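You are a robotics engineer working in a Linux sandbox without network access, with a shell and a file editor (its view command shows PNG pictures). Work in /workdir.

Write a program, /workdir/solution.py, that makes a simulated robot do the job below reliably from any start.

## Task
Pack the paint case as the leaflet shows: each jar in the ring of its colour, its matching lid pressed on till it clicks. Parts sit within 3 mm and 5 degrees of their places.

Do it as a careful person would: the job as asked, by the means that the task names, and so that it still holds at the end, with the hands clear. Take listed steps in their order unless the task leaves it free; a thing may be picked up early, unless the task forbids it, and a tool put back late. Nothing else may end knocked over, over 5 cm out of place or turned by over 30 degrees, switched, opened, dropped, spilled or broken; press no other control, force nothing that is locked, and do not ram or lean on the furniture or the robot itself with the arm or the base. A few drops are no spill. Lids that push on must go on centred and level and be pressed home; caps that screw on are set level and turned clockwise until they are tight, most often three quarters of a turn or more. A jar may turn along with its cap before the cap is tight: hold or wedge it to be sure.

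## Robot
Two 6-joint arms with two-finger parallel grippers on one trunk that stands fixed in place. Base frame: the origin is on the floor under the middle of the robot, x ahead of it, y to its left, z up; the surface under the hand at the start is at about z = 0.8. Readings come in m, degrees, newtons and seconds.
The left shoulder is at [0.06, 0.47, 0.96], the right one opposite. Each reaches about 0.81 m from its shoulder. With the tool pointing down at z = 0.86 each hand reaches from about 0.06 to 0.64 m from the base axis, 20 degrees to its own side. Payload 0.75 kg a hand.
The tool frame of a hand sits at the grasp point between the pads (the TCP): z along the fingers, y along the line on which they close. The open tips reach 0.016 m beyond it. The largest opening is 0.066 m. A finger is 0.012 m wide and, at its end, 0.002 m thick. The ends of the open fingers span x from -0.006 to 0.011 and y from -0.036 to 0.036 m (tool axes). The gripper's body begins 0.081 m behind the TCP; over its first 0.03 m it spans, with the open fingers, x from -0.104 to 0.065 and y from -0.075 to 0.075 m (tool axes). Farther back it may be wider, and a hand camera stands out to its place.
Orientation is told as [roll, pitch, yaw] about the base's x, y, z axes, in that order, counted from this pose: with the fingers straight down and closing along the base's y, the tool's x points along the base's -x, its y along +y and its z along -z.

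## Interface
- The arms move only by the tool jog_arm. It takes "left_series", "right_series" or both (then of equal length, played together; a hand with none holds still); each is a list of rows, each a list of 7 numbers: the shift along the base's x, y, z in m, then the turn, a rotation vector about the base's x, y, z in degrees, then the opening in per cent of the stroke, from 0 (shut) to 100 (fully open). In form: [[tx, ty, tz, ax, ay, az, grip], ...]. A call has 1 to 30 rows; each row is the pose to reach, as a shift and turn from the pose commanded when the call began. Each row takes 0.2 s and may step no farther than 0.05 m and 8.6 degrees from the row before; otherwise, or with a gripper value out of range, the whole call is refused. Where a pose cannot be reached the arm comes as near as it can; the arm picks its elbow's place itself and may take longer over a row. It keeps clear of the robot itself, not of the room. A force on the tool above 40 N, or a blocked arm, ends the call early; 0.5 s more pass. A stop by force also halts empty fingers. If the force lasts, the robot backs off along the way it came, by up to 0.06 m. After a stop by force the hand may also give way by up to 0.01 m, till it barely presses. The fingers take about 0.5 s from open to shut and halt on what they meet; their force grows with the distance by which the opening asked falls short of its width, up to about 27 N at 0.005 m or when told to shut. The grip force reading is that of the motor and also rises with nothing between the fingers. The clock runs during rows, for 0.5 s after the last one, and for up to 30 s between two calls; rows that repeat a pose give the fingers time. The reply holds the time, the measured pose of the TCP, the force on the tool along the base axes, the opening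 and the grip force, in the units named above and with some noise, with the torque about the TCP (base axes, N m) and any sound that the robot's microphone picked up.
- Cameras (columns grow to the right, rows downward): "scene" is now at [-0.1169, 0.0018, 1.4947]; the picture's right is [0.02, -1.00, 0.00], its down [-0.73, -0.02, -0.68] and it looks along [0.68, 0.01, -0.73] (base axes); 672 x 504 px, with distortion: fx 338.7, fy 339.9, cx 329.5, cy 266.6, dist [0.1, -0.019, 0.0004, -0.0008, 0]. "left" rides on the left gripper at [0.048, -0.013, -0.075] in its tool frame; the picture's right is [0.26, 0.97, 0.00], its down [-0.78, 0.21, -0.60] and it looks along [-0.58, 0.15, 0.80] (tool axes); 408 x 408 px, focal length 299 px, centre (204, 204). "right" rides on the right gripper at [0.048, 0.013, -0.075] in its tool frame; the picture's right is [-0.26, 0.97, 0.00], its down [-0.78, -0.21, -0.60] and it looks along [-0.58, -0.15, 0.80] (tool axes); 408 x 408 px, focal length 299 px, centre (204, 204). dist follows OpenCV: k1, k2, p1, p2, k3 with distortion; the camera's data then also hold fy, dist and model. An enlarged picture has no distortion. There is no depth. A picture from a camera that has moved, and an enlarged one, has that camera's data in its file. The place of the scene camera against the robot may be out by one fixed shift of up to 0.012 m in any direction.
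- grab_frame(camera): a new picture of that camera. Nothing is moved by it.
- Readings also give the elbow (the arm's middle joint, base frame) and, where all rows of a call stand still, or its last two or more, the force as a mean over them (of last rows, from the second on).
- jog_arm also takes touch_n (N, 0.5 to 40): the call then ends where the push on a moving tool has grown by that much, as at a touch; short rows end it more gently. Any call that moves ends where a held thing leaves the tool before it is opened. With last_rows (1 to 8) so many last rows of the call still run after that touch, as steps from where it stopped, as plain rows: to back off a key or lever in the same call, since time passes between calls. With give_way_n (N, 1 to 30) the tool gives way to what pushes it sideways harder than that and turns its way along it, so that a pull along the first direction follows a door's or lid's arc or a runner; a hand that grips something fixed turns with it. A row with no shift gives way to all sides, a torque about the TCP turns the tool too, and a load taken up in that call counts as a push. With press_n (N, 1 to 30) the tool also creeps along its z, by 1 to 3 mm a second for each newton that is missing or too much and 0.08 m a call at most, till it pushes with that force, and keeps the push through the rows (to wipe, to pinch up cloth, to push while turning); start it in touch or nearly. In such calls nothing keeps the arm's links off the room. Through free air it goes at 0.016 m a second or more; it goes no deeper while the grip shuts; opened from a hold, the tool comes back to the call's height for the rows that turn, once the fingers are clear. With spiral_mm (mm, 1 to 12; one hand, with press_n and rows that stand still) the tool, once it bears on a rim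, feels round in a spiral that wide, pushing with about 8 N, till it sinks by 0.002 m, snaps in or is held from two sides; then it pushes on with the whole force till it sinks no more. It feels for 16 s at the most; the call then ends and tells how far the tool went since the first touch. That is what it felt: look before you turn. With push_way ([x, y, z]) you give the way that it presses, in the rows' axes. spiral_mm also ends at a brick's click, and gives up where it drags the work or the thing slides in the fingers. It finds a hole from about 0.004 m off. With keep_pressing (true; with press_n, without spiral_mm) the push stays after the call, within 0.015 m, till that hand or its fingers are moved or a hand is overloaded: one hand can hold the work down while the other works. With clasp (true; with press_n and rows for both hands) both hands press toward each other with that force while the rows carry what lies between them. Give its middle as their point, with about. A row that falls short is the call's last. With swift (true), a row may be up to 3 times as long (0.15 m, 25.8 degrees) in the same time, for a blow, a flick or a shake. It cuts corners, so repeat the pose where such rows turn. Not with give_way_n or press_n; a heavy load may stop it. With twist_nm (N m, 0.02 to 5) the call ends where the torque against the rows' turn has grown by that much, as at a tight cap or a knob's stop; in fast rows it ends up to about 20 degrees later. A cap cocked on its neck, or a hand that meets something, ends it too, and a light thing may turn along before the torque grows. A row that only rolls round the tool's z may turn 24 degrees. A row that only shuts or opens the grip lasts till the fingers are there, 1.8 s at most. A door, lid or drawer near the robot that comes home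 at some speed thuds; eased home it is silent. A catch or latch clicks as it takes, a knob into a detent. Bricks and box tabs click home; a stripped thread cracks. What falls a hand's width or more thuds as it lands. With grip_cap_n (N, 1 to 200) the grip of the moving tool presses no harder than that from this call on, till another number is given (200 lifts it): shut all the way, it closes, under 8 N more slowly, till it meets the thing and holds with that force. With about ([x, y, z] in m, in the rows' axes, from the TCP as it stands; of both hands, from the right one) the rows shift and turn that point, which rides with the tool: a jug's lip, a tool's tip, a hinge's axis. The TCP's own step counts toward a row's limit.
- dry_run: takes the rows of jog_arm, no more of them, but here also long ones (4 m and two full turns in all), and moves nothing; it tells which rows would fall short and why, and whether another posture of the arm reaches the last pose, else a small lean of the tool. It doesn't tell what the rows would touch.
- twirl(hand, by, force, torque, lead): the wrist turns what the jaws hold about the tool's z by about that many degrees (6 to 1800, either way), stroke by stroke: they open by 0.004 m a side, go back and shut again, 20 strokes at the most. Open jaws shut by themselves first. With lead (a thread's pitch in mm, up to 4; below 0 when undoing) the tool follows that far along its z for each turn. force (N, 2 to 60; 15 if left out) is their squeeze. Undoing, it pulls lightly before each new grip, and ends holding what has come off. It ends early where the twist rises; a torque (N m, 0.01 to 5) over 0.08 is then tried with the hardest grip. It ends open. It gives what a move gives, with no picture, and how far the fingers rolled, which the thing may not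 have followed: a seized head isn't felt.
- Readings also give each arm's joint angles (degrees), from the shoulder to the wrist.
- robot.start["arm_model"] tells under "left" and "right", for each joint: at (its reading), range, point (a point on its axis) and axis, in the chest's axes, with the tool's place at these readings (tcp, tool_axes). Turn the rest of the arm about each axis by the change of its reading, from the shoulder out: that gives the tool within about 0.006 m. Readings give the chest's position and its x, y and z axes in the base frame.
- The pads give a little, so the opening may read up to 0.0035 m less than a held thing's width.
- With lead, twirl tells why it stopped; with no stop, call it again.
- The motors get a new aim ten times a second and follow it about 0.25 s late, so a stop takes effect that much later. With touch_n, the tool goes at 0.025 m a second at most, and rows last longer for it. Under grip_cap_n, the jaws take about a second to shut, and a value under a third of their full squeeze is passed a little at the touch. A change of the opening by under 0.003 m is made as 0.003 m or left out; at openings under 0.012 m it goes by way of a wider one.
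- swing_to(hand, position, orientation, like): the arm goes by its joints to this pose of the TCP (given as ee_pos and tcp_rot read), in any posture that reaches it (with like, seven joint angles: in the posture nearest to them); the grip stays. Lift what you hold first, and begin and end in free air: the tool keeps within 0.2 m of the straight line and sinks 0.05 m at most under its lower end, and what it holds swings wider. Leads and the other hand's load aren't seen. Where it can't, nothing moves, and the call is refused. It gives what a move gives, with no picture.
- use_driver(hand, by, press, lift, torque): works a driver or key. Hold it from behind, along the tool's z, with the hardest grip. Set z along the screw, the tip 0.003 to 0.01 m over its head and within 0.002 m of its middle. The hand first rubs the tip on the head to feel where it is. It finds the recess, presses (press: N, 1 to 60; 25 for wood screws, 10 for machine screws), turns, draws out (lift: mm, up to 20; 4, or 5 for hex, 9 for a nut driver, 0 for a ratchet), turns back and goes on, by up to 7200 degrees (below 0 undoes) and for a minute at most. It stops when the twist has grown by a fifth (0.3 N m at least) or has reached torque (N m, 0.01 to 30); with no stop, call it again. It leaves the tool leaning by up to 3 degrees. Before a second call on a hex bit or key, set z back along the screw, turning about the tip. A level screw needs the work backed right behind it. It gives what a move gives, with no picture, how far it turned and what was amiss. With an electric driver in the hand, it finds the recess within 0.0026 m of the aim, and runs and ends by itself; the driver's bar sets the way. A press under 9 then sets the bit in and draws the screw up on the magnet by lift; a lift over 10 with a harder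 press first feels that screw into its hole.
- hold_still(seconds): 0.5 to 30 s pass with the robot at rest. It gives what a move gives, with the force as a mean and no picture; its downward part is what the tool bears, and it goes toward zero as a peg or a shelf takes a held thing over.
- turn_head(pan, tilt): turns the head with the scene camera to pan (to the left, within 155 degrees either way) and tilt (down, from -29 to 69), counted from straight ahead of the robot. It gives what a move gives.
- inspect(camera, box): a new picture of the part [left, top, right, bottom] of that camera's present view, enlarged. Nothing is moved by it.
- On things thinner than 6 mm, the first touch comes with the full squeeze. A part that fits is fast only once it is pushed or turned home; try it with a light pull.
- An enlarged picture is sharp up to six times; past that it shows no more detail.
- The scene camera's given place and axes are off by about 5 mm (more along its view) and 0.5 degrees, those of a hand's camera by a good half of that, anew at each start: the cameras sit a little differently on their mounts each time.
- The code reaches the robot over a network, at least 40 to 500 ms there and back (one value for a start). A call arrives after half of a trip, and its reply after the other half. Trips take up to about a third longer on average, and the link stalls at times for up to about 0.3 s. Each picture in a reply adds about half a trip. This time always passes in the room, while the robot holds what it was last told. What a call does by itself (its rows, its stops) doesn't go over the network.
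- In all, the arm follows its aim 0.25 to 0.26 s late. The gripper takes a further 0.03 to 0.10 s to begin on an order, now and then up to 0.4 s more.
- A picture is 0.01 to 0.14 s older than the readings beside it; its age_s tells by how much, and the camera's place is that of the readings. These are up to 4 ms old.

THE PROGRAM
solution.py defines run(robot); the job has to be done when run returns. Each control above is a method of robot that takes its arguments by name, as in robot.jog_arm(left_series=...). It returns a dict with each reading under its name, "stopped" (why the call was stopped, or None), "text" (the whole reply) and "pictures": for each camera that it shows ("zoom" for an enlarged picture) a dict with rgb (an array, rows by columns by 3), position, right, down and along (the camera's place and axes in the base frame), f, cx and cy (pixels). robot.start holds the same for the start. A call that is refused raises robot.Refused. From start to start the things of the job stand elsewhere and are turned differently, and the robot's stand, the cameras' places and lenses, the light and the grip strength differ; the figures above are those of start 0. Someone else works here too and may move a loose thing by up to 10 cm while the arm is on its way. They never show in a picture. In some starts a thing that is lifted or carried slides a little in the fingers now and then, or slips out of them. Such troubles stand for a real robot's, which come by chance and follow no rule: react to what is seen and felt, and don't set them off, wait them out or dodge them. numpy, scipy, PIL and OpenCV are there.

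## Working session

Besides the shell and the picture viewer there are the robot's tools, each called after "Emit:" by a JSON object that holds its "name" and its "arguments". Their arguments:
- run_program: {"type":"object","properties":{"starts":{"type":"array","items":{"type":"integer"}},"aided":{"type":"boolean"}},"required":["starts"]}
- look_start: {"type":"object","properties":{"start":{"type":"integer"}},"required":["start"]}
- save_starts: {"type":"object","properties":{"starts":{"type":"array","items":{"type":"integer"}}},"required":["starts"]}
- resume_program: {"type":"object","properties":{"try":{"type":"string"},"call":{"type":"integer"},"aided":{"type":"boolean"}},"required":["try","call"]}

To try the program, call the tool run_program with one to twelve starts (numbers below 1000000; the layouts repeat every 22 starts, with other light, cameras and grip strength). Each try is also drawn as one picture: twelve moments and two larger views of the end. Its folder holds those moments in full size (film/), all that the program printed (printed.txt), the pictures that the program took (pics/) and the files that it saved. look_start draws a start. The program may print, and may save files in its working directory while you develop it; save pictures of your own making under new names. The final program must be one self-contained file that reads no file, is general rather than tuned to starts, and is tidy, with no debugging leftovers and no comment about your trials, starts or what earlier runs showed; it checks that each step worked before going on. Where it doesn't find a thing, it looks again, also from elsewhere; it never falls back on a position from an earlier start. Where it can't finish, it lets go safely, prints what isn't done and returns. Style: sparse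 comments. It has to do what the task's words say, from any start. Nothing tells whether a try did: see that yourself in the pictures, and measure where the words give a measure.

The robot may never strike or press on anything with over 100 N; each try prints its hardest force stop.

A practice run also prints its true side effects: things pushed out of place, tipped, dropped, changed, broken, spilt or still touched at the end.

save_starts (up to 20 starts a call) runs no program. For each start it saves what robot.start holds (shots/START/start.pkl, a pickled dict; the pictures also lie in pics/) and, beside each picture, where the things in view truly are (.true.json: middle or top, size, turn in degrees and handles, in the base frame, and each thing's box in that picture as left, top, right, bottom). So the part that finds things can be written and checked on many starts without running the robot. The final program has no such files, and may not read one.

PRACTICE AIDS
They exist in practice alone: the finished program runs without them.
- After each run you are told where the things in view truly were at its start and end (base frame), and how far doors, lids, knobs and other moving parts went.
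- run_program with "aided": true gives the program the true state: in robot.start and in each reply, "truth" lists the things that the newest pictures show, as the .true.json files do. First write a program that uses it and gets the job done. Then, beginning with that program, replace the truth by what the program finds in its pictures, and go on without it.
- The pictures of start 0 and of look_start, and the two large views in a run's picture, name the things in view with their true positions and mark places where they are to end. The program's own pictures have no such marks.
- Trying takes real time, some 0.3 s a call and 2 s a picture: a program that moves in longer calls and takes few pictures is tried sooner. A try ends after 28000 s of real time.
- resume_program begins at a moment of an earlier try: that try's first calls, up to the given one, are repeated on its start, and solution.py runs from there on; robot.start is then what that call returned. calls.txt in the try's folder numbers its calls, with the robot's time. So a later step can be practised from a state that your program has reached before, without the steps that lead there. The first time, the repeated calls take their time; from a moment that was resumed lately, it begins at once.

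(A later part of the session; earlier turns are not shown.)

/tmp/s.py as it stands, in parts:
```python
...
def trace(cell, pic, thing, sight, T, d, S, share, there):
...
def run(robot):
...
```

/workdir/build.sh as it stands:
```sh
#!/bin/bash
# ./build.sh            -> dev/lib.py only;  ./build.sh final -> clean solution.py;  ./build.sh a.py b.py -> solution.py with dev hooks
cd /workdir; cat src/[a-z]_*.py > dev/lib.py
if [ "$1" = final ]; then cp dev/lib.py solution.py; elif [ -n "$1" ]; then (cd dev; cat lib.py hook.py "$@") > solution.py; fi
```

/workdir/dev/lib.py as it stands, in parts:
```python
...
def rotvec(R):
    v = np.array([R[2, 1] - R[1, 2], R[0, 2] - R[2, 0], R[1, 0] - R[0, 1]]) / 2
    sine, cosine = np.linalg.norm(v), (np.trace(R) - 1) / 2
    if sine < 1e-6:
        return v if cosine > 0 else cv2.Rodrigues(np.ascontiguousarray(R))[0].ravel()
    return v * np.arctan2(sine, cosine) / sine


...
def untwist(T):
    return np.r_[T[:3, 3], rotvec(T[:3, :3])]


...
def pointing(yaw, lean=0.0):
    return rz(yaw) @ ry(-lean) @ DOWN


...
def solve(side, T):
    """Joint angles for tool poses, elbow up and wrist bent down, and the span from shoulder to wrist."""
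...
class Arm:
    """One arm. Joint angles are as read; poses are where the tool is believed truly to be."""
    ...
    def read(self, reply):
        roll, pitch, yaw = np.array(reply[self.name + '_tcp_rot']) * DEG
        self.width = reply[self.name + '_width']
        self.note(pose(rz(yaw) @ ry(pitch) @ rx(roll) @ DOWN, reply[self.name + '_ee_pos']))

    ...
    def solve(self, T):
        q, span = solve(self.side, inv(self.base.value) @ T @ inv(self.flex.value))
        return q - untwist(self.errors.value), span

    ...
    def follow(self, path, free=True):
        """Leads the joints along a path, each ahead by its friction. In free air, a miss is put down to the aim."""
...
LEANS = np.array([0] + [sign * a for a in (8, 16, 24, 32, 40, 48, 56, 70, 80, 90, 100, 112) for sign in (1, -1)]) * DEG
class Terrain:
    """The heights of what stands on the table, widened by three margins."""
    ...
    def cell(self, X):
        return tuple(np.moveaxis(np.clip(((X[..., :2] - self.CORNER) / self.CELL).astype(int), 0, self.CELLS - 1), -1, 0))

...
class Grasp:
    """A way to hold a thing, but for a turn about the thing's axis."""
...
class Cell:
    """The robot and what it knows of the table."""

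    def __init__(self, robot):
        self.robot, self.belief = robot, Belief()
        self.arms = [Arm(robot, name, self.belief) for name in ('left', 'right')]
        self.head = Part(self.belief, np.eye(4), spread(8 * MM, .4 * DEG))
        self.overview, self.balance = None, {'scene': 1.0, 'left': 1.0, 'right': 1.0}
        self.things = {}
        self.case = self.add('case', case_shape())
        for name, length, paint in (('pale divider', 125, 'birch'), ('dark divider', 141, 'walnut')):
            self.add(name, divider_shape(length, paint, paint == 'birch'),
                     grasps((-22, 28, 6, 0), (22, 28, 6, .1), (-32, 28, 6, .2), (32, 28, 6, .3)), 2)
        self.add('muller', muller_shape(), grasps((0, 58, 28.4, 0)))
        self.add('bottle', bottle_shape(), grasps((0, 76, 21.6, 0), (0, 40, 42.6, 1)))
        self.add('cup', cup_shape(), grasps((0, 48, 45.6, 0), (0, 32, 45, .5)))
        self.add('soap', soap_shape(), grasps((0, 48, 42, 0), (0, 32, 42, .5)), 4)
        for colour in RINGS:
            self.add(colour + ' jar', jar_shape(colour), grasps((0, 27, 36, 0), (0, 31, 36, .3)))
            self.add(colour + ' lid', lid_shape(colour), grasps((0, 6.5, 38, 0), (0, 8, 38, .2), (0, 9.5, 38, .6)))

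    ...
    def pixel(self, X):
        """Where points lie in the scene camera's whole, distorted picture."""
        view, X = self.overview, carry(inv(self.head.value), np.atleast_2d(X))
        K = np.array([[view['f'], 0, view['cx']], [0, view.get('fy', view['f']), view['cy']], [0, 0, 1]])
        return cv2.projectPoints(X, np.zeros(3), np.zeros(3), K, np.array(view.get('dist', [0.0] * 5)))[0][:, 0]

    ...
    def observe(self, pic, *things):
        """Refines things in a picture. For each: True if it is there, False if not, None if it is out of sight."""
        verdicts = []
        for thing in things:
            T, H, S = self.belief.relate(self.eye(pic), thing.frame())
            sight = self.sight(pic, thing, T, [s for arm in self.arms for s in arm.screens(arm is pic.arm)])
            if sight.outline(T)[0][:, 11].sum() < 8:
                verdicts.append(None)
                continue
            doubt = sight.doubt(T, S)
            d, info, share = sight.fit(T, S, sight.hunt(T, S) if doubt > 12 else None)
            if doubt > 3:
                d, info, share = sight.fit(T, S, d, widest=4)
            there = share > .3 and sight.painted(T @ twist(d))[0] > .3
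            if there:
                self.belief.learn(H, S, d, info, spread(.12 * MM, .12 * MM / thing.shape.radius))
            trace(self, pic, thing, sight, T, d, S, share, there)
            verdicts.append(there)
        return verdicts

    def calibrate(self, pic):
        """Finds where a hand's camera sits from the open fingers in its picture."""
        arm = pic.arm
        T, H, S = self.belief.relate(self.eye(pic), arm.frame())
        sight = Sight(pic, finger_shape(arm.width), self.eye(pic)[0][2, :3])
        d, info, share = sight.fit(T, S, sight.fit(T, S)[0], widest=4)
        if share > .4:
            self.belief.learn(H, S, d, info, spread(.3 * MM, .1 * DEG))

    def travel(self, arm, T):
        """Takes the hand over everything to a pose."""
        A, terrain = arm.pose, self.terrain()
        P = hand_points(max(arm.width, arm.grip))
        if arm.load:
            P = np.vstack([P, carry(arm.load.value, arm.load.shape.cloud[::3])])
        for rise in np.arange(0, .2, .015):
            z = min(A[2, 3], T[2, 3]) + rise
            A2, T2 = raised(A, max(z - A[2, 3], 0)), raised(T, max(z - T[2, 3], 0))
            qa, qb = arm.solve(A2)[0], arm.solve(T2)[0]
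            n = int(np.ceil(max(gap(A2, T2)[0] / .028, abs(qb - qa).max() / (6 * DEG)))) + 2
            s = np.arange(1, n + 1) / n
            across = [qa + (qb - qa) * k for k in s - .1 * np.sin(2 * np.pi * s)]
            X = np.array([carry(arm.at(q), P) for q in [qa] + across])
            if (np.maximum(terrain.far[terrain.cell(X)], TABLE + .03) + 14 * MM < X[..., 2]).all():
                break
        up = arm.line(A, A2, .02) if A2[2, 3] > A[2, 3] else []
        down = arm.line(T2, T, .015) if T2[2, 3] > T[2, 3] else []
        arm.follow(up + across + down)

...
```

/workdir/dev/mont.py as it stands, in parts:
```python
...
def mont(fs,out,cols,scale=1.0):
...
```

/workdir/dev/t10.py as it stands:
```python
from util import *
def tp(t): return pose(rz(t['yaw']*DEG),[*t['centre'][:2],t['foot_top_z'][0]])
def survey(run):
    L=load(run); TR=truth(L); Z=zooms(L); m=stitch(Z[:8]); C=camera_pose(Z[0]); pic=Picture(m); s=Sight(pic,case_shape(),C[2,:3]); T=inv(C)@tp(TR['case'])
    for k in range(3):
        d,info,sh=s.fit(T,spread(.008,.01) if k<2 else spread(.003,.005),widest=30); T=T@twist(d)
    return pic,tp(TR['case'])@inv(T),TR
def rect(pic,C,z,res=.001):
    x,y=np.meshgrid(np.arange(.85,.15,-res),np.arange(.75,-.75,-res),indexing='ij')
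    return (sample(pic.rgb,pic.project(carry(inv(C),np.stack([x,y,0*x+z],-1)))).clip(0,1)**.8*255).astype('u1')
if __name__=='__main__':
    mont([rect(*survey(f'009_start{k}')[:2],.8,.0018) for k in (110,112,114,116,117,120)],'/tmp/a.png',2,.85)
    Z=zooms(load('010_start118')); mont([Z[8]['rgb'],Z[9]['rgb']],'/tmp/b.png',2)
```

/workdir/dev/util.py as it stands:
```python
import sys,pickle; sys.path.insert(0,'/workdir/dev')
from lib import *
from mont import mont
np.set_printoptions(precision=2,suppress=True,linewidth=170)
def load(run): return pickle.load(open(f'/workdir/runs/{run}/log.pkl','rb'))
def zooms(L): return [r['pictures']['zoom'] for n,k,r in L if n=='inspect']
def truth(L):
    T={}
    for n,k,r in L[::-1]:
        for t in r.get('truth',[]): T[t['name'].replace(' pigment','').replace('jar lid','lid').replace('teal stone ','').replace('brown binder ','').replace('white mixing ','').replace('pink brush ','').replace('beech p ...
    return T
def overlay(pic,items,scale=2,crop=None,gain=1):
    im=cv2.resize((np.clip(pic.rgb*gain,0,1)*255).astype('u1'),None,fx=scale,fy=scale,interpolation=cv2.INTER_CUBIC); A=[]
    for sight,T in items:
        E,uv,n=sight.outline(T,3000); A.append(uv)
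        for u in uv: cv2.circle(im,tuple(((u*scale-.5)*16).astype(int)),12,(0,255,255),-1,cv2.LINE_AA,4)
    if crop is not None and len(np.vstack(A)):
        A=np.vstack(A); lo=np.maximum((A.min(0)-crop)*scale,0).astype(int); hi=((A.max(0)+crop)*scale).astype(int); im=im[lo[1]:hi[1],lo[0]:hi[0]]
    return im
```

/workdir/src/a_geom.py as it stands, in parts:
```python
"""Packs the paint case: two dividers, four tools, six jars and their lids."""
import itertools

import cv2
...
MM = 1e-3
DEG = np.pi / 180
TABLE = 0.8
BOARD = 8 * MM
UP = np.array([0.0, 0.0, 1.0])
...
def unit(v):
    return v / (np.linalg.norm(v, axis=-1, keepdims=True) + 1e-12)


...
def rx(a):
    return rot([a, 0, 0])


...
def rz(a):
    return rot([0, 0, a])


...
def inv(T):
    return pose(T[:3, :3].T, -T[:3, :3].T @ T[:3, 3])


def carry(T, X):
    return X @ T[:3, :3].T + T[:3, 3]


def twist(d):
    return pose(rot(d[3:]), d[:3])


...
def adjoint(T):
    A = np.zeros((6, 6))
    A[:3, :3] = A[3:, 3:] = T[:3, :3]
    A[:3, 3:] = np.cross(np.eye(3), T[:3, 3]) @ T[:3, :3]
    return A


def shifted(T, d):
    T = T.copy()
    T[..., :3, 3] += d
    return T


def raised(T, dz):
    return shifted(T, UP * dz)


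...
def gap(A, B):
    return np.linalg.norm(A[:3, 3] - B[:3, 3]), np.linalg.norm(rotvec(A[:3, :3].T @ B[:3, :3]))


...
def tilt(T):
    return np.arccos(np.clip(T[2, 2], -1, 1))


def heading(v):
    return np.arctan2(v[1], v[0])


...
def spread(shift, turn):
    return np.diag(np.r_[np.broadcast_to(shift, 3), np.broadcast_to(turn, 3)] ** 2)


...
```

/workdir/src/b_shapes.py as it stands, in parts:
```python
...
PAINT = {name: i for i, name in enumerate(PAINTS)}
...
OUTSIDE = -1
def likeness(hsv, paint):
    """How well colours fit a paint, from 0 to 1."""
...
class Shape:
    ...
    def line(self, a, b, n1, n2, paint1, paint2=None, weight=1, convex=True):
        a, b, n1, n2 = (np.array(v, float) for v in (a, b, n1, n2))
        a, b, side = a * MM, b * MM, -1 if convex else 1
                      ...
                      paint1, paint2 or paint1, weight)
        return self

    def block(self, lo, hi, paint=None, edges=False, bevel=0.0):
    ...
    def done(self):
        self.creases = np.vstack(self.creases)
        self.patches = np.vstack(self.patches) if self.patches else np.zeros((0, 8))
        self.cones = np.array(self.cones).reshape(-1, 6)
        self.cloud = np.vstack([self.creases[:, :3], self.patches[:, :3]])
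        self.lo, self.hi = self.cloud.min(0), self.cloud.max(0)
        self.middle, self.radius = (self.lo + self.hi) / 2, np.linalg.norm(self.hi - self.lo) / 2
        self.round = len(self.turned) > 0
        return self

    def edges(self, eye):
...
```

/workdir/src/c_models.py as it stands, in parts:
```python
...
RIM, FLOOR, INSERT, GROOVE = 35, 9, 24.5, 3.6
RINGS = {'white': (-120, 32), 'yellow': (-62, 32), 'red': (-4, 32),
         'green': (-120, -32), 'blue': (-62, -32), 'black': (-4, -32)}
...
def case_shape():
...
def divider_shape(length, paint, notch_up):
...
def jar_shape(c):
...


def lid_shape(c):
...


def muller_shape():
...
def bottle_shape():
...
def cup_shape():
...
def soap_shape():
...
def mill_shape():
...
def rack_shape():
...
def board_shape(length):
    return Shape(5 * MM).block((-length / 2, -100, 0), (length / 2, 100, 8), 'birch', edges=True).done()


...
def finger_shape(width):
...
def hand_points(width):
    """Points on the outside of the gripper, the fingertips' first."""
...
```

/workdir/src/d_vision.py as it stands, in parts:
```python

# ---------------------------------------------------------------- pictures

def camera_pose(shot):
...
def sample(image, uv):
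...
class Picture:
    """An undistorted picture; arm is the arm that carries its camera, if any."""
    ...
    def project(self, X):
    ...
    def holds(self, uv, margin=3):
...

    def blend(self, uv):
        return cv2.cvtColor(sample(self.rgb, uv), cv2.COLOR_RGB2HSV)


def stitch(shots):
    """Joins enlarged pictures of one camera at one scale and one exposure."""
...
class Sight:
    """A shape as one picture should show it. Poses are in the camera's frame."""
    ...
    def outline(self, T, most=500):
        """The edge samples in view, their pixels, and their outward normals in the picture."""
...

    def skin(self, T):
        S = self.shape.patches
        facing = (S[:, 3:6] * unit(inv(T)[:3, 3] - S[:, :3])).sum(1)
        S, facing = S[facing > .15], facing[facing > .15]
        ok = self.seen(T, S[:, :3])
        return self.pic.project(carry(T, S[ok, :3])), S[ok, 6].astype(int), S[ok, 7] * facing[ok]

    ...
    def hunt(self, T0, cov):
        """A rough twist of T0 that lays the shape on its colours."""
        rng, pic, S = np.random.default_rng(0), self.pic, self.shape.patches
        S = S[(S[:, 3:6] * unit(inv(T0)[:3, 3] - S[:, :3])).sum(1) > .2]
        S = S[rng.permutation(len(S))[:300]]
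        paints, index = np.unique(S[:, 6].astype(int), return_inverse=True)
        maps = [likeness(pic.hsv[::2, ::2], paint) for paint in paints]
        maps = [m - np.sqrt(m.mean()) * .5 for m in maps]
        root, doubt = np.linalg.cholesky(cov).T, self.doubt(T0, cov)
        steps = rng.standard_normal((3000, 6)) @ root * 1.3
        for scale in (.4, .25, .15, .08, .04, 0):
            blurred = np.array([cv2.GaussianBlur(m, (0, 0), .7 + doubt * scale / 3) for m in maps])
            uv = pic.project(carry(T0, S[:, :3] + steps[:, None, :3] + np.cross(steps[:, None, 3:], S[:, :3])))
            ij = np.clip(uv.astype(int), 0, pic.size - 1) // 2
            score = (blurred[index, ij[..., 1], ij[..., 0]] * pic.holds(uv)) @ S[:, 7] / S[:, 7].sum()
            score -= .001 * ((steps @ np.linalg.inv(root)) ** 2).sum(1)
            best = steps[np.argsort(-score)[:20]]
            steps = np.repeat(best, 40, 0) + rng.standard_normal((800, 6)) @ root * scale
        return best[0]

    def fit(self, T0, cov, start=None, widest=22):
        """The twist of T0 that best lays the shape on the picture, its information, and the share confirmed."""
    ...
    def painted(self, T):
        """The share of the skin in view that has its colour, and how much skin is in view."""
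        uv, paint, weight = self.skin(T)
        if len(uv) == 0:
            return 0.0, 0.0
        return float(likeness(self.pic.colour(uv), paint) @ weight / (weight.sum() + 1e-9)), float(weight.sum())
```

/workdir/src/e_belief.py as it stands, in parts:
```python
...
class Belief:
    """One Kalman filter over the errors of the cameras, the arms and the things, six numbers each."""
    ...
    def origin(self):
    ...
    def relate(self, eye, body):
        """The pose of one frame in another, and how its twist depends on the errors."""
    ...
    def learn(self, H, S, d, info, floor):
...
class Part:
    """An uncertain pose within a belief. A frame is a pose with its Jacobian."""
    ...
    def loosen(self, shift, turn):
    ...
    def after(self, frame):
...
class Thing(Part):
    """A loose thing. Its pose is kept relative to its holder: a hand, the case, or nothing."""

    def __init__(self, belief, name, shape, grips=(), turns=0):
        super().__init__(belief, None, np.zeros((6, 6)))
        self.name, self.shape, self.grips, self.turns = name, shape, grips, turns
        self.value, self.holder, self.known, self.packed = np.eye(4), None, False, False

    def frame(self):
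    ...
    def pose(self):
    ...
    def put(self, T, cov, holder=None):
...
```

View /tmp/a.png

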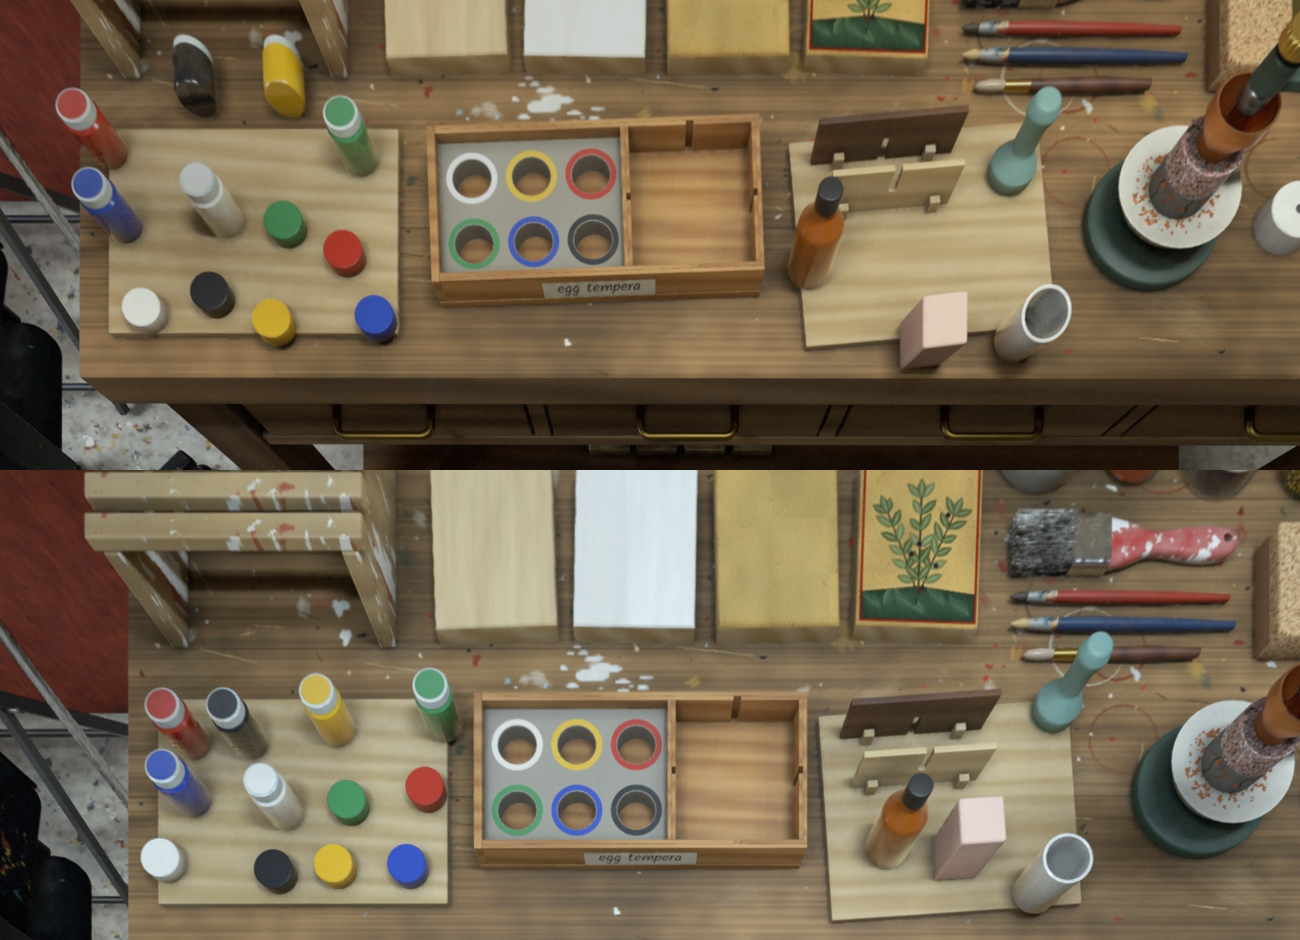

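```bash
cd /workdir && python3 - <<'E'
def sub(path,a,b,n=1):
    s=open(path).read(); assert a in s,(path,a); open(path,'w').write(s.replace(a,b))
sub('src/c_models.py',"block((-length / 2, -100, 0), (length / 2, 100, 8)","block((-length / 2, -102.5, 0), (length / 2, 102.5, 8)")
sub('src/d_vision.py','''    def blend(self, uv):''','''    @functools.cached_property
    def ridges(self):
        """At half size, how much the picture shows an edge across each of eight directions."""
        maps = []
        for a in np.arange(8) * np.pi / 8:
            c, s = float(np.cos(a)), float(np.sin(a))
            g, askew = ((self.dx * c + self.dy * s) ** 2).sum(2), ((self.dy * c - self.dx * s) ** 2).sum(2)
            m = cv2.dilate(g / (g + .018 ** 2) * (askew < .2 * g), np.ones((3, 3), np.uint8))[::2, ::2]
            maps.append(cv2.GaussianBlur(m, (0, 0), 1.2) - cv2.GaussianBlur(m, (0, 0), 8))
        return maps

    def blend(self, uv):''')
sub('src/a_geom.py',"import itertools\n","import functools\nimport itertools\n")
sub('src/b_shapes.py',"        self.round = len(self.turned) > 0\n","""        self.round = len(self.turned) > 0
        self.paints = np.unique(self.patches[:, 6]).astype(int)
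""")
sub('src/e_belief.py',"def __init__(self, belief, name, shape, grips=(), turns=0):","def __init__(self, belief, name, shape, turns=0, grips=()):")
E
cat > src/g_find.py <<'E'


# ---------------------------------------------------------------- finding things

def find_rings(pic, eye):
    """The pose of the case that best puts its six rings on rings of their colours."""
    step = 3 * MM
    x, y = np.meshgrid(np.arange(.15, .8, step), np.arange(-.6, .6, step), indexing='ij')
    hsv = pic.colour(pic.project(carry(inv(eye), np.stack([x, y, 0 * x + TABLE + INSERT * MM], -1))))
    ring = abs(np.hypot(*np.mgrid[-10:11, -10:11]) * step - 22 * MM) < 3 * MM
    kernel = ring / ring.sum() - ~ring / (~ring).sum()
    maps = {c: cv2.filter2D(likeness(hsv, PAINT[c]), -1, kernel) for c in RINGS}
    found = []
    for yaw in np.arange(0, 360, 2) * DEG:
        total = sum(np.roll(maps[c], -np.rint(rz(yaw)[:2, :2] @ at * MM / step).astype(int), (0, 1))
                    for c, at in RINGS.items())
        found.append((total.max(), yaw, total.argmax()))
    _, yaw, k = max(found)
    return pose(rz(yaw), (x.flat[k], y.flat[k], TABLE))


def postures(thing, yaw):
    """The ways in which a thing may rest, the upright ones first."""
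    step = 8 * MM / thing.shape.radius
    if not thing.grips:
        return [rz(yaw + a) for a in ([0] if thing.shape.round else np.arange(-5, 6) * step)], []
    turns = np.arange(0, 2 * np.pi / thing.turns, step) if thing.turns else [0]
    fallen = [(90, 24)] if thing.turns == 2 else [(20, 6), (52, 8), (90, 12)]
    return [rz(a) for a in turns], [rz(2 * np.pi * k / n) @ rx(lean * DEG) @ rz(a) for lean, n in fallen
                                    for k in range(n) for a in (turns if lean < 45 else [0])]


def resting(shape, R, xy, ground):
    """The pose of a shape turned by R, with its middle over xy and its lowest point on the ground."""
    return pose(R, np.r_[xy - (R @ shape.middle)[:2], ground - (shape.cloud @ R[2]).min()])


class Search:
    """Slides templates of a shape over a picture, in which what is accounted for counts little."""
    GROUND = TABLE + BOARD / 2

    def __init__(self, pic, eye, shape, taken):
        self.pic, self.eye, self.shape = pic, eye, shape
        self.paints = [cv2.GaussianBlur(likeness(pic.hsv[::2, ::2], p), (0, 0), 1) for p in shape.paints]
        self.maps = np.array([m * (1 - .7 * taken) for m in self.paints + pic.ridges], np.float32)
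        self.sight = Sight(pic, shape, eye[2, :3])

    def seeds(self, places):
        """The places around which there is enough of the shape's paint."""
        paint = self.maps[np.bincount(np.searchsorted(self.shape.paints, self.shape.patches[:, 6])).argmax()]
        paint = cv2.dilate(cv2.GaussianBlur(paint, (0, 0), 5), np.ones((35, 35), np.uint8))
        X = carry(inv(self.eye), np.c_[places, np.full(len(places), self.GROUND + self.shape.middle[2])])
        uv = self.pic.project(X)
        return places[self.pic.holds(uv) & (X[:, 2] > .05) & (sample(paint, uv / 2) > .3)]

    def match(self, R, xy, reach):
        """The best score of a posture within reach of a place, and its pose."""
        pic, shape = self.pic, self.shape
        T = inv(self.eye) @ resting(shape, R, xy, self.GROUND if shape.hi[2] > BOARD + MM else TABLE)
        E, edge, normal = self.sight.outline(T, 90)
        skin, paint, weight = self.sight.skin(T, 70)
        if len(E) < 20 or len(skin) < 10:
            return 0.0, self.eye @ T
        outer = (E[:, 10] == OUTSIDE) * E[:, 11] * np.isin(E[:, 9], shape.paints)
        way = np.rint(np.arctan2(normal[:, 1], normal[:, 0]) * 8 / np.pi).astype(int) % 8
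        layer = np.r_[np.searchsorted(shape.paints, np.r_[paint, E[:, 9] * (outer > 0)]), len(shape.paints) + way]
        weight = np.r_[weight / weight.sum(), -.5 * outer / (outer.sum() + 1e-9), 2.5 * E[:, 11] / E[:, 11].sum()]
        centre = carry(T, shape.middle)
        n = int(reach * pic.f / centre[2] / 4) + 1
        steps = np.arange(-n, n + 1) * 2
        j, i = (np.clip(np.rint(v / 2).astype(int)[:, None] + steps, 0, size - 1)
                for v, size in zip(np.r_[skin, edge + normal * 6, edge].T, self.maps.shape[:0:-1]))
        score = np.tensordot(weight, self.maps[layer[:, None, None], i[:, :, None], j[:, None]], 1)
        row, column = np.unravel_index(score.argmax(), score.shape)
        ray = self.eye[:3, :3] @ pic.ray(pic.project(centre) + 2 * steps[[column, row]])
        way = self.eye[:3, :3] @ centre
        return float(score.max()), shifted(self.eye @ T, ray * way[2] / ray[2] - way)

    def candidates(self, places, upright, fallen):
        def best(Rs, xy, reach):
            return max((self.match(R, xy, reach) for R in Rs), key=lambda m: m[0])

        spots = []
        for _, T in sorted((best(upright, xy, 36 * MM) for xy in self.seeds(places)), key=lambda m: -m[0]):
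            xy = carry(T, self.shape.middle)[:2]
            if len(spots) < 5 and all(np.linalg.norm(xy - other) > 20 * MM for other in spots):
                spots.append(xy)
        groups = [upright] + [list(g) for _, g in itertools.groupby(fallen, lambda R: round(R[2, 2], 2))]
        found = sorted((best(Rs, xy, 18 * MM) for xy in spots for Rs in groups), key=lambda m: -m[0])
        return [T for score, T in found[:7] if score > .6 * found[0][0] > 0]
E
python3 - <<'E'
def sub(path,a,b,n=1):
    s=open(path).read(); assert a in s,(path,a); open(path,'w').write(s.replace(a,b))
sub('/workdir/src/d_vision.py','''    def skin(self, T):
        S = self.shape.patches
        facing = (S[:, 3:6] * unit(inv(T)[:3, 3] - S[:, :3])).sum(1)
        S, facing = S[facing > .15], facing[facing > .15]
''','''    def skin(self, T, most=600):
        S = self.shape.patches
        facing = (S[:, 3:6] * unit(inv(T)[:3, 3] - S[:, :3])).sum(1)
        keep = np.flatnonzero(facing > .15)[:most]
        S, facing = S[keep], facing[keep]
''')
sub('/workdir/src/b_shapes.py',"self.patches = np.vstack(self.patches) if self.patches else np.zeros((0, 8))","self.patches = np.random.default_rng(0).permutation(np.vstack(self.patches + [np.zeros((0, 8))]))")
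sub('/workdir/src/d_vision.py',"""        rng, pic, S = np.random.default_rng(0), self.pic, self.shape.patches
        S = S[(S[:, 3:6] * unit(inv(T0)[:3, 3] - S[:, :3])).sum(1) > .2]
        S = S[rng.permutation(len(S))[:300]]
""","""        rng, pic, S = np.random.default_rng(0), self.pic, self.shape.patches
        S = S[(S[:, 3:6] * unit(inv(T0)[:3, 3] - S[:, :3])).sum(1) > .2][:300]
""")
sub('/workdir/src/d_vision.py','''        """The share of the skin in view that has its colour, and how much skin is in view."""
        uv, paint, weight = self.skin(T)
        if len(uv) == 0:
            return 0.0, 0.0
        return float(likeness(self.pic.colour(uv), paint) @ weight / (weight.sum() + 1e-9)), float(weight.sum())''','''        """The share of the skin in view that has its colour."""
        uv, paint, weight = self.skin(T)
        return float(likeness(self.pic.colour(uv), paint) @ weight / (weight.sum() + 1e-9))''')
E
cat > src/i_cell.py <<'E'


# ---------------------------------------------------------------- looking and moving

def grasps(*rows):
    return [Grasp(*row, lean) for row in rows for lean in LEANS]


def rest_doubt(T, shift):
    """How well the pose of a thing is known that has been seen resting, upright or not."""
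    lean = (1.5 if tilt(T) < 5 * DEG else 9) * DEG
    A = adjoint(pose(T[:3, :3].T))
    return A @ spread([shift, shift, 4 * MM], [lean, lean, 5 * DEG]) @ A.T


class Cell:
    """The robot and what it knows of the table."""

    def __init__(self, robot):
        self.robot, self.belief = robot, Belief()
        self.arms = [Arm(robot, name, self.belief) for name in ('left', 'right')]
        self.head = Part(self.belief, np.eye(4), spread(8 * MM, .4 * DEG))
        self.overview, self.things = None, {}
        self.case = self.add('case', case_shape())
        self.add('mill', mill_shape())
        self.add('rack', rack_shape())
        self.add('muller', muller_shape(), 0, grasps((0, 58, 28.4, 0)))
        self.add('bottle', bottle_shape(), 0, grasps((0, 76, 21.6, 0), (0, 40, 42.6, 1)))
        self.add('soap', soap_shape(), 4, grasps((0, 48, 42, 0), (0, 32, 42, .5)))
        self.add('cup', cup_shape(), 0, grasps((0, 48, 45.6, 0), (0, 32, 45, .5)))
        for name, length, paint in (('dark divider', 141, 'walnut'), ('pale divider', 125, 'birch')):
            self.add(name, divider_shape(length, paint, paint == 'birch'), 2,
                     grasps((-25, 28, 6, 0), (-32, 28, 6, .1), (25, 28, 6, .5)))
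        for colour in RINGS:
            self.add(colour + ' jar', jar_shape(colour), 0, grasps((0, 27, 36, 0), (0, 31, 36, .3)))
        for colour in RINGS:
            self.add(colour + ' lid', lid_shape(colour), 0, grasps((0, 6.5, 38, 0), (0, 8, 38, .2), (0, 9.5, 38, .6)))
        self.boards = [self.add('long board', board_shape(290)), self.add('short board', board_shape(250))]

    def add(self, name, *details):
        self.things[name] = Thing(self.belief, name, *details)
        return self.things[name]

    def known(self, but=None):
        return [t for t in self.things.values() if t.known and t is not but]

    def terrain(self, but=None):
        return Terrain([carry(t.pose, t.shape.cloud) for t in self.known(but)
                        if t.holder not in self.arms and t not in self.boards])

    def eye(self, pic):
        return pic.arm.mount.after(pic.arm.frame()) if pic.arm else self.head.after(self.belief.origin())

    def hand_picture(self, arm):
        arm.flex.loosen(.2 * MM, .03 * DEG)
        return Picture(self.robot.grab_frame(camera=arm.name)['pictures'][arm.name], arm)

    def pixel(self, X):
        """Where points lie in the scene camera's whole, distorted picture."""
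        view, X = self.overview, carry(inv(self.head.value), np.atleast_2d(X))
        K = np.array([[view['f'], 0, view['cx']], [0, view.get('fy', view['f']), view['cy']], [0, 0, 1]])
        return cv2.projectPoints(X, np.zeros(3), np.zeros(3), K, np.array(view.get('dist', [0.0] * 5)))[0][:, 0]

    def zoom(self, uv):
        size = np.array(self.overview['rgb'].shape[1::-1])
        half = size / 2 * np.clip((np.ptp(uv, axis=0) / size).max(), 1 / 6, 1)
        middle = np.clip((uv.min(0) + uv.max(0)) / 2, half, size - half)
        return self.robot.inspect(camera='scene', box=np.r_[middle - half, middle + half].tolist())['pictures']['zoom']

    def scene_picture(self, point, reach):
        return Picture(self.zoom(self.pixel(point + reach * np.array([[.7, 0, 0], [-.7, 0, 0], [0, 1, 0], [0, -1, 0]]))))

    def hands(self, pic):
        return [screen for arm in self.arms for screen in arm.screens(arm is pic.arm)]

    def sight(self, pic, thing, T):
        back = inv(self.eye(pic)[0])
        screens = [(shape, back @ S, slack) for shape, S, slack in self.hands(pic)]
        centre = carry(T, thing.shape.middle)
        for other in self.known(thing):
            S = back @ other.pose
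            X = carry(S, other.shape.middle)
            aside = np.linalg.norm(X - centre * np.clip(X @ centre / (centre @ centre), 0, 1))
            if aside < thing.shape.radius + other.shape.radius and other not in self.boards:
                near = other is self.case or other.holder is thing or thing.holder is other.holder is self.case
                screens.append((other.shape, S, .3 * MM if near else -.7 * MM))
        return Sight(pic, thing.shape, back[:3, 2], screens)

    def observe(self, pic, *things):
        """Refines things in a picture. For each: True if it is there, False if not, None if it is out of sight."""
        verdicts = []
        for thing in things:
            T, H, S = self.belief.relate(self.eye(pic), thing.frame())
            sight = self.sight(pic, thing, T)
            if sight.outline(T)[0][:, 11].sum() < 8:
                verdicts.append(None)
                continue
            doubt = sight.doubt(T, S)
            d, info, share = sight.fit(T, S, sight.hunt(T, S) if doubt > 12 else None)
            if doubt > 3:
                d, info, share = sight.fit(T, S, d, widest=4)
            there = share > .3 and sight.painted(T @ twist(d)) > .3
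            if there:
                self.belief.learn(H, S, d, info, spread(.12 * MM, .12 * MM / thing.shape.radius))
            trace(self, pic, thing, sight, T, d, S, share, there)
            verdicts.append(there)
        return verdicts

    def taken(self, pic, but):
        """At half size, the parts of a picture that show known things."""
        mask, back = np.zeros(pic.hsv[::2, ::2].shape[:2], np.float32), inv(self.eye(pic)[0])
        for other in self.known(but):
            X = carry(back @ other.pose, other.shape.cloud)
            if other.grips and X[:, 2].min() > .02:
                cv2.fillConvexPoly(mask, cv2.convexHull((pic.project(X) / 2).astype(np.int32)), 1)
        return mask

    def search(self, pic, thing):
        """Looks for a thing all over a picture."""
        eye, shape, case = self.eye(pic)[0], thing.shape, self.case.pose
        u, v = np.mgrid[-.65:.66:.05, -.2:.2 if thing.grips else .31:.05].reshape(2, -1)
        places = carry(case, np.c_[u, v, 0 * u])[:, :2]
        search = Search(pic, eye, shape, self.taken(pic, thing) * bool(thing.grips))
        found = []
        for B in search.candidates(places, *postures(thing, heading(case[:, 0]))):
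            T, cov = inv(eye) @ B, rest_doubt(B, 2 * MM)
            sight = self.sight(pic, thing, T)
            d, _, share = sight.fit(T, cov, sight.fit(T, cov)[0], widest=4)
            T = T @ twist(d)
            shown = len(sight.outline(T, 9999)[0]) / max(len(search.sight.outline(T, 9999)[0]), 1)
            merit = share * sight.painted(T) ** .5 * shown ** .25 - .04 * (tilt(B) > 5 * DEG)
            found.append((merit - .3 * self.clashes(thing, eye @ T), eye @ T))
        merit, B = max(found, key=lambda f: f[0], default=(0, None))
        trace_search(self, thing, found)
        if merit > .45:
            thing.put(B, rest_doubt(B, 3 * MM))
            thing.known = bool(self.observe(pic, thing)[0])
        return thing.known

    def clashes(self, thing, B):
        X = carry(B, thing.shape.middle)
        for other in self.known(thing):
            inside = abs(carry(inv(other.pose), X) - other.shape.middle) < (other.shape.hi - other.shape.lo) / 2
            if inside.all() and other not in self.boards or (other.shape.hi[2] == thing.shape.hi[2] < 9 * MM) and inside[:2].all():
                return True
        return False

    def panorama(self):
        """The whole table in one sharp picture."""
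        for arm in self.arms:
            self.park(arm)
        width = self.overview['rgb'].shape[1]
        far, near = self.pixel([(.78, 0, TABLE + .05), (.2, 0, TABLE)])[:, 1]
        us, vs = np.linspace(18, width - 18, 5), np.linspace(far, near, 3)
        return Picture(stitch([self.zoom(np.array([[us[i] - 4, vs[k] - 4], [us[i + 1] + 4, vs[k + 1] + 4]]))
                               for i in range(4) for k in range(2)]))

    def take_stock(self, pic):
        """Checks the known things in a picture of the table and looks for the others."""
        self.case.loosen([1 * MM, 1 * MM, 0], [0, 0, .3 * DEG])
        if not (self.case.known and self.observe(pic, self.case)[0]):
            self.case.put(find_rings(pic, self.eye(pic)[0]), spread([8 * MM, 8 * MM, .3 * MM], [.001, .001, .03]))
            self.case.known = bool(self.observe(pic, self.case)[0])
        if not self.case.known:
            return
        for thing in self.known(self.case):
            if not thing.holder and self.observe(pic, thing)[0] is False:
                thing.known = False
        for thing in 2 * list(self.things.values()):
            if not thing.known:
                self.search(pic, thing)

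    def calibrate(self, pic):
        """Finds where a hand's camera sits from the open fingers in its picture."""
        arm = pic.arm
        T, H, S = self.belief.relate(self.eye(pic), arm.frame())
        sight = Sight(pic, finger_shape(arm.width), self.eye(pic)[0][2, :3])
        d, info, share = sight.fit(T, S, sight.fit(T, S)[0], widest=4)
        if share > .4:
            self.belief.learn(H, S, d, info, spread(.3 * MM, .1 * DEG))

    def travel(self, arm, T):
        """Takes the hand over everything to a pose."""
        A, terrain = arm.pose, self.terrain()
        P = hand_points(max(arm.width, arm.grip))
        if arm.load:
            P = np.vstack([P, carry(arm.load.value, arm.load.shape.cloud[::3])])
        for rise in np.arange(0, .2, .015):
            z = min(A[2, 3], T[2, 3]) + rise
            A2, T2 = raised(A, max(z - A[2, 3], 0)), raised(T, max(z - T[2, 3], 0))
            qa, qb = arm.solve(A2)[0], arm.solve(T2)[0]
            n = int(np.ceil(max(gap(A2, T2)[0] / .028, abs(qb - qa).max() / (6 * DEG)))) + 2
            s = np.arange(1, n + 1) / n
            across = [qa + (qb - qa) * k for k in s - .1 * np.sin(2 * np.pi * s)]
            X = np.array([carry(arm.at(q), P) for q in [qa] + across])
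            if (np.maximum(terrain.far[terrain.cell(X)], TABLE + .03) + 14 * MM < X[..., 2]).all():
                break
        up = arm.line(A, A2, .02) if A2[2, 3] > A[2, 3] else []
        down = arm.line(T2, T, .015) if T2[2, 3] > T[2, 3] else []
        arm.follow(up + across + down)

    def park(self, arm):
        home = pose(pointing(0), (.3, -.5 * arm.side, 1.12))
        if gap(arm.pose, home)[0] > .05:
            self.travel(arm, home)
E
./build.sh; cat > dev/td.py <<'E'
import sys,time,lib
from util import *
class Fake:
    def __init__(s,L): s.start=L[0][2]
def ts(cell,thing,found): thing.found=sorted([(round(m,2),round(tilt(B)/DEG),tuple((B[:2,3]*1e3).round().astype(int).tolist())) for m,B in found],reverse=True)
lib.trace=lambda *a:None; lib.trace_search=ts
def test(run,verbose=0):
    L=load(run); TR=truth(L); cell=Cell(Fake(L)); Z=zooms(L)
    for n,k,r in L[:4]:
        for a in cell.arms:
            if n!='grab_frame': a.read(r)
    cell.overview=L[4][2]['pictures']['scene']; cell.head.value=camera_pose(cell.overview); pic=Picture(stitch(Z[:8])); t=time.time(); cell.take_stock(pic)
    off=cell.case.pose[:3,3]-[*TR['case']['centre'][:2],.8]; out=[]
    for n,th in cell.things.items():
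        if n=='case': continue
        f=getattr(th,'found',[]); other=[x for x in f if np.hypot(*(np.array(x[2])-f[0][2]))>25][:1]
        if not th.known: out.append(f'MISSING {n} {f[:3]}'); continue
        bad=f[0][0]<.62 or (other and other[0][0]>f[0][0]-.15); s=''
        if n in TR:
            e=(carry(th.pose,th.shape.middle)-off-TR[n]['centre'])*1e3; s=f'{e.round()} tilt {tilt(th.pose)/DEG:.0f}/{TR[n]["tilt"]}'
            bad|=np.linalg.norm(e)>8 or abs(tilt(th.pose)/DEG-TR[n]['tilt'])>6
        if bad or verbose: out.append(f'{n} {s} {f[0]} {other}')
    print(run,f'{time.time()-t:.0f}s',(off*1e3).round(),*out,sep='\n   ')
    im=overlay(pic,[(Sight(pic,t.shape,UP),inv(cell.head.value)@t.pose) for t in cell.known()],1,20); cv2.imwrite(f'/tmp/d_{run[-3:]}.jpg',im[...,::-1])
    return cell,pic
if __name__=='__main__':
    for r in sys.argv[1:]: test(r if '_' in r else '009_start'+r,len(sys.argv)==2)
E
cd dev; python3 td.py 113
```

```text
009_start113
   61s
   [5. 3. 0.]
   MISSING mill [(np.float64(0.27), 3, (493, -494))]
   rack  (np.float64(0.46), 1, (723, 417)) [(np.float64(0.33), 1, (726, 336))]
   muller [ 5. -2.  0.] tilt 0/0 (np.float64(0.49), 1, (535, -355)) []
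   bottle [ 4. -1. -3.] tilt 1/0 (np.float64(0.59), 0, (441, -155)) []
   soap [-1.  0.  4.] tilt 18/17 (np.float64(0.55), 18, (362, -266)) [(np.float64(0.2), 88, (336, -278))]
   MISSING cup [(np.float64(0.56), 17, (368, -359)), (np.float64(0.34), 97, (356, -343)), (np.float64(0.32), 18, (493, 157))]
   dark divider [ 7. -2. -4.] tilt 1/0 (np.float64(0.86), 1, (556, -227)) [(np.float64(0.4), 0, (305, 473))]
   pale divider [ 5. -2. -3.] tilt 0/0 (np.float64(0.88), 0, (505, -232)) [(np.float64(0.57), 93, (332, -154))]
   white jar [ 1.  3. -4.] tilt 1/0 (np.float64(0.58), 1, (484, 430)) [(np.float64(0.37), 47, (508, 450))]
   yellow jar [-1.  2. -2.] tilt 92/90 (np.float64(0.88), 93, (591, 364)) [(np.float64(0.26), 42, (378, 380))]
   red jar [-1.  3. -3.] tilt 0/0 (np.float64(0.64), 0, (552, 547)) [(np.float64(0.23), 1, (478, 532))]
   green jar [ 0.  1. -2.] tilt 0/0 (np.float64(0.63), 0, (546, 295)) [(np.float64(0.21), 56, (575, 320))]
   blue jar [-1.  2. -3.] tilt 1/0 (np.float64(0.68), 1, (478, 531)) [(np.float64(0.26), 47, (503, 555))]
   MISSING black jar [(np.float64(0.33), 51, (392, -392)), (np.float64(0.32), 101, (357, -384)), (np.float64(0.3), 1, (375, -376))]
   white lid [ 1.  4. -6.] tilt 1/0 (np.float64(0.61), 1, (390, 507)) [(np.float64(0.35), 8, (491, -642))]
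   yellow lid [ 3.  3. -7.] tilt 1/0 (np.float64(0.96), 1, (380, 379)) [(np.float64(0.76), 2, (671, -644))]
   red lid [ 5.  4. -8.] tilt 0/0 (np.float64(0.72), 0, (449, 309)) [(np.float64(0.0), 2, (477, 368))]
   green lid  (np.float64(0.6), 1, (478, 368)) [(np.float64(-0.34), 21, (455, 119))]
   blue lid  (np.float64(0.68), 0, (384, 276)) [(np.float64(-0.16), 51, (452, 121))]
   black lid  (np.float64(0.72), 0, (407, 441)) [(np.float64(0.64), 89, (388, -390))]
   long board  (np.float64(0.71), 0, (471, 401)) [(np.float64(0.64), 0, (432, 400))]
   short board  (np.float64(0.54), 3, (700, -136)) [(np.float64(0.46), 2, (716, 256))]
```

View /tmp/d_113.jpg

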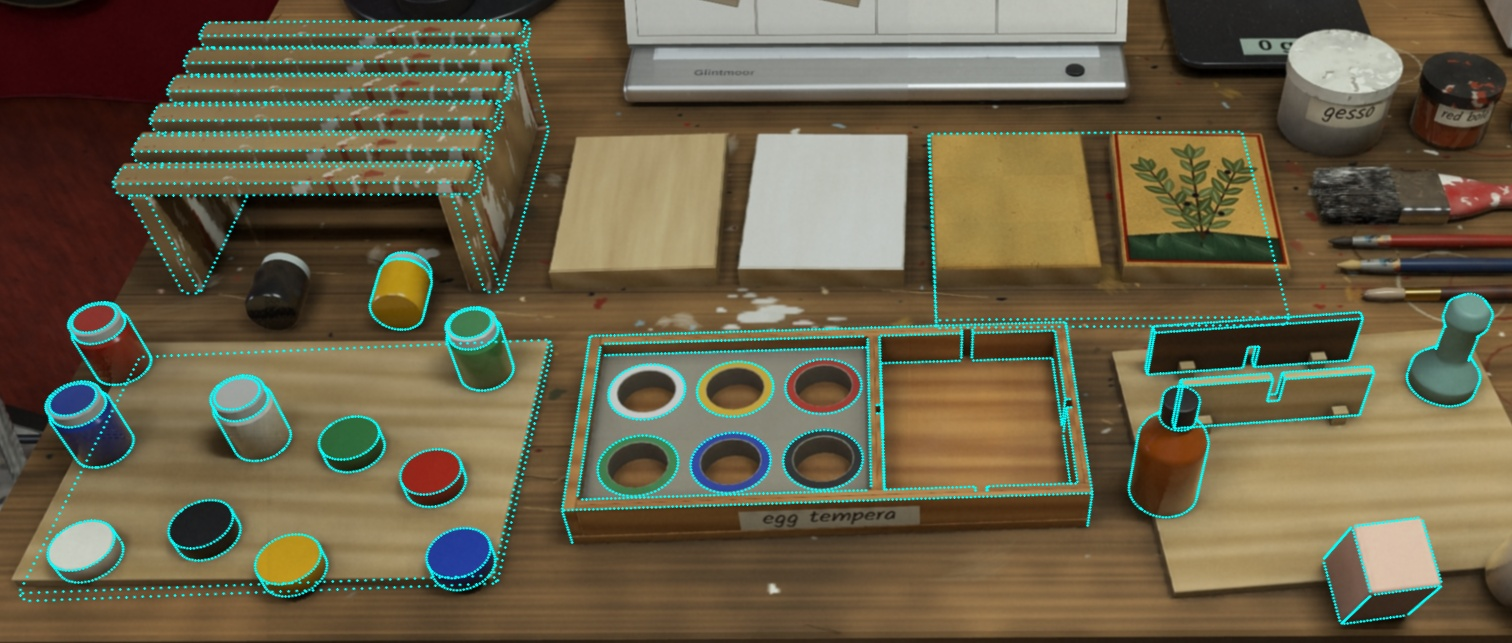

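```bash
cd /workdir/dev && cat > /tmp/q.py <<'E'
import sys; sys.path.insert(0,'/workdir/dev')
from td import *
def tr(cell,pic,thing,sight,T,d,S,share,there): print(thing.name,round(share,2),d[:3]*1e3,d[3:]/DEG,round(sight.doubt(T,S),1))
lib.trace=tr
L=load('009_start113'); TR=truth(L); cell=Cell(Fake(L)); Z=zooms(L)
for n,k,r in L[:4]:
    for a in cell.arms: a.read(r)
cell.overview=L[4][2]['pictures']['scene']; cell.head.value=H0=camera_pose(cell.overview); pic=Picture(stitch(Z[:8]))
t=time.time();cell.case.put(find_rings(pic, cell.eye(pic)[0]), spread([8 * MM, 8 * MM, .3 * MM], [.001, .001, .03]));print(time.time()-t)
for k in range(3): cell.observe(pic,cell.case)
print(untwist(inv(H0)@cell.head.value)*1e3, (cell.head.value-H0)[:3,3]*1e3)
import t10
p2,C,_=t10.survey('009_start113'); print((C-H0)[:3,3]*1e3,rotvec(C[:3,:3]@H0[:3,:3].T)/DEG)
for n in ('red jar','muller','blue lid'):
    th=cell.things[n]; import cProfile
    if n=='muller': cProfile.run('cell.search(pic,th)','/tmp/pr')
    else: cell.search(pic,th)
    print(th.found)
import pstats; pstats.Stats('/tmp/pr').sort_stats('cumtime').print_stats(14)
E
python3 /tmp/q.py | cut -c1-200
```

```text
0.08346366882324219
case 0.96 [ 0.07  3.02 -3.36] [-0.53 -0.05  0.33] 20.6
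case 0.96 [ 0.   -0.04  0.07] [-0.03 -0.01 -0.  ] 0.3
case 0.96 [ 0.   -0.02  0.03] [-0.02 -0.   -0.  ] 0.2
[ 0.57  5.49 -1.28  9.6  -0.83  1.15] [-5.03 -0.57 -2.54]
[-9.67 -1.85 -3.45] [ 0.1  -0.62 -0.32]
red jar 0.7 [-0.94 -0.77  0.9 ] [-0.02  0.    0.01] 12.0
[(np.float64(0.63), 0, (553, 547)), (np.float64(0.59), 0, (557, 551)), (np.float64(0.28), 95, (542, 543)), (np.float64(0.23), 1, (478, 532)), (np.float64(0.1), 50, (443, 315)), (np.float64(0.08), 22, 
muller 0.65 [-2.76  1.47  2.67] [-0.04 -0.09 -0.1 ] 8.0
[(np.float64(0.49), 1, (535, -355)), (np.float64(0.45), 0, (526, -350)), (np.float64(0.39), 91, (525, -349))]
blue lid 0.72 [ 1.47  0.81 -1.9 ] [ 0.09 -0.22 -0.03] 6.8
[(np.float64(0.68), 0, (385, 277)), (np.float64(0.62), 0, (381, 275)), (np.float64(0.52), 86, (382, 276)), (np.float64(0.49), 10, (506, 555)), (np.float64(0.47), 5, (511, 560)), (np.float64(0.45), 42,
Fri Jan  1 03:18:23 2027    /tmp/pr

         215434 function calls (215428 primitive calls) in 0.525 seconds

   Ordered by: cumulative time
   List reduced from 385 to 14 due to restriction <14>

   ncalls  tottime  percall  cumtime  percall filename:lineno(function)
        1    0.000    0.000    0.525    0.525 {built-in method builtins.exec}
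        1    0.000    0.000    0.525    0.525 <string>:1(<module>)
        1    0.000    0.000    0.525    0.525 /workdir/dev/lib.py:1186(search)
        1    0.000    0.000    0.254    0.254 /workdir/dev/lib.py:975(candidates)
      946    0.001    0.000    0.247    0.000 {built-in method builtins.sorted}
      911    0.000    0.000    0.247    0.000 {built-in method builtins.max}
       29    0.000    0.000    0.247    0.009 /workdir/dev/lib.py:976(best)
      173    0.000    0.000    0.247    0.001 /workdir/dev/lib.py:977(<genexpr>)
      144    0.062    0.000    0.246    0.002 /workdir/dev/lib.py:952(match)
       21    0.000    0.000    0.223    0.011 /workdir/dev/lib.py:985(<genexpr>)
        8    0.006    0.001    0.211    0.026 /workdir/dev/lib.py:618(fit)
      183    0.008    0.000    0.179    0.001 /workdir/dev/lib.py:540(outline)
      331    0.006    0.000    0.116    0.000 /workdir/dev/lib.py:531(seen)
      651    0.047    0.000    0.095    0.000 /workdir/dev/lib.py:262(hides)
```

```bash
cd /workdir/dev && cat >> /tmp/q.py <<'E'
for n in ('cup','black jar','mill','soap','white lid'): cell.search(pic,cell.things[n]); print(n,cell.things[n].found)
ims=[]
for n in ('red jar','muller','blue lid','soap','white lid','cup'):
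    t=cell.things[n]; T=inv(cell.head.value)@t.pose; s=Sight(pic,t.shape,cell.head.value[2,:3]); E,uv,nr=s.outline(T); w,m=s.candidates(T,E,uv,nr,2); k=5
    lo=(uv.min(0)-8).astype(int); im=cv2.resize((pic.rgb[lo[1]:lo[1]+130,lo[0]:lo[0]+130].clip(0,1)**.7*255).astype('u1'),None,fx=k,fy=k,interpolation=cv2.INTER_CUBIC)
    v=(m*np.exp(-.5*(w/.9)**2)).sum(1)
    for u,a,e in zip(uv,v,E): cv2.circle(im,tuple(((u-lo)*k).astype(int)),1+int(e[11]>.5),(0,255,0) if a>.4 else (255,255,0) if a>.2 else (255,0,255),-1)
    ims.append(im)
mont(ims,'/tmp/a.png',3,.8)
E
sed -i 's/^import pstats.*//' /tmp/q.py; python3 /tmp/q.py | cut -c1-250 | tail -9
```

```text
[(np.float64(0.68), 0, (385, 277)), (np.float64(0.62), 0, (381, 275)), (np.float64(0.52), 86, (382, 276)), (np.float64(0.49), 10, (506, 555)), (np.float64(0.47), 5, (511, 560)), (np.float64(0.45), 42, (379, 275)), (np.float64(0.4), 51, (499, 550))]
cup 0.14 [1.91 4.4  1.77] [ 4.51 11.36 -2.37] 16.1
cup [(np.float64(0.56), 17, (368, -358)), (np.float64(0.34), 97, (356, -342)), (np.float64(0.31), 53, (388, -394)), (np.float64(0.28), 2, (359, -363)), (np.float64(0.25), 21, (496, 51)), (np.float64(0.18), 83, (494, -606)), (np.float64(0.01), 20, (49
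black jar [(np.float64(0.44), 1, (478, 531)), (np.float64(0.42), 0, (546, 295)), (np.float64(0.37), 2, (469, 525)), (np.float64(0.33), 51, (392, -391)), (np.float64(0.29), 1, (484, 430)), (np.float64(0.19), 17, (544, 306)), (np.float64(0.16), 45, (40
mill [(np.float64(0.27), 3, (492, -494))]
soap 0.78 [ 0.27 -0.49 -1.05] [-0.05  0.03 -0.  ] 13.4
soap [(np.float64(0.55), 18, (361, -266)), (np.float64(0.25), 1, (352, -268)), (np.float64(0.2), 88, (336, -278)), (np.float64(0.19), 1, (512, -518)), (np.float64(0.18), 90, (502, -545)), (np.float64(0.14), 53, (332, -268)), (np.float64(0.13), 18, (4
white lid 0.72 [ 1.52  1.15 -1.5 ] [-0.55  0.91 -0.02] 7.1
white lid [(np.float64(0.68), 6, (518, 454)), (np.float64(0.61), 1, (390, 508)), (np.float64(0.6), 8, (509, 448)), (np.float64(0.4), 49, (502, 444)), (np.float64(0.39), 84, (377, 495)), (np.float64(0.39), 21, (385, 506)), (np.float64(0.37), 45, (382,
```

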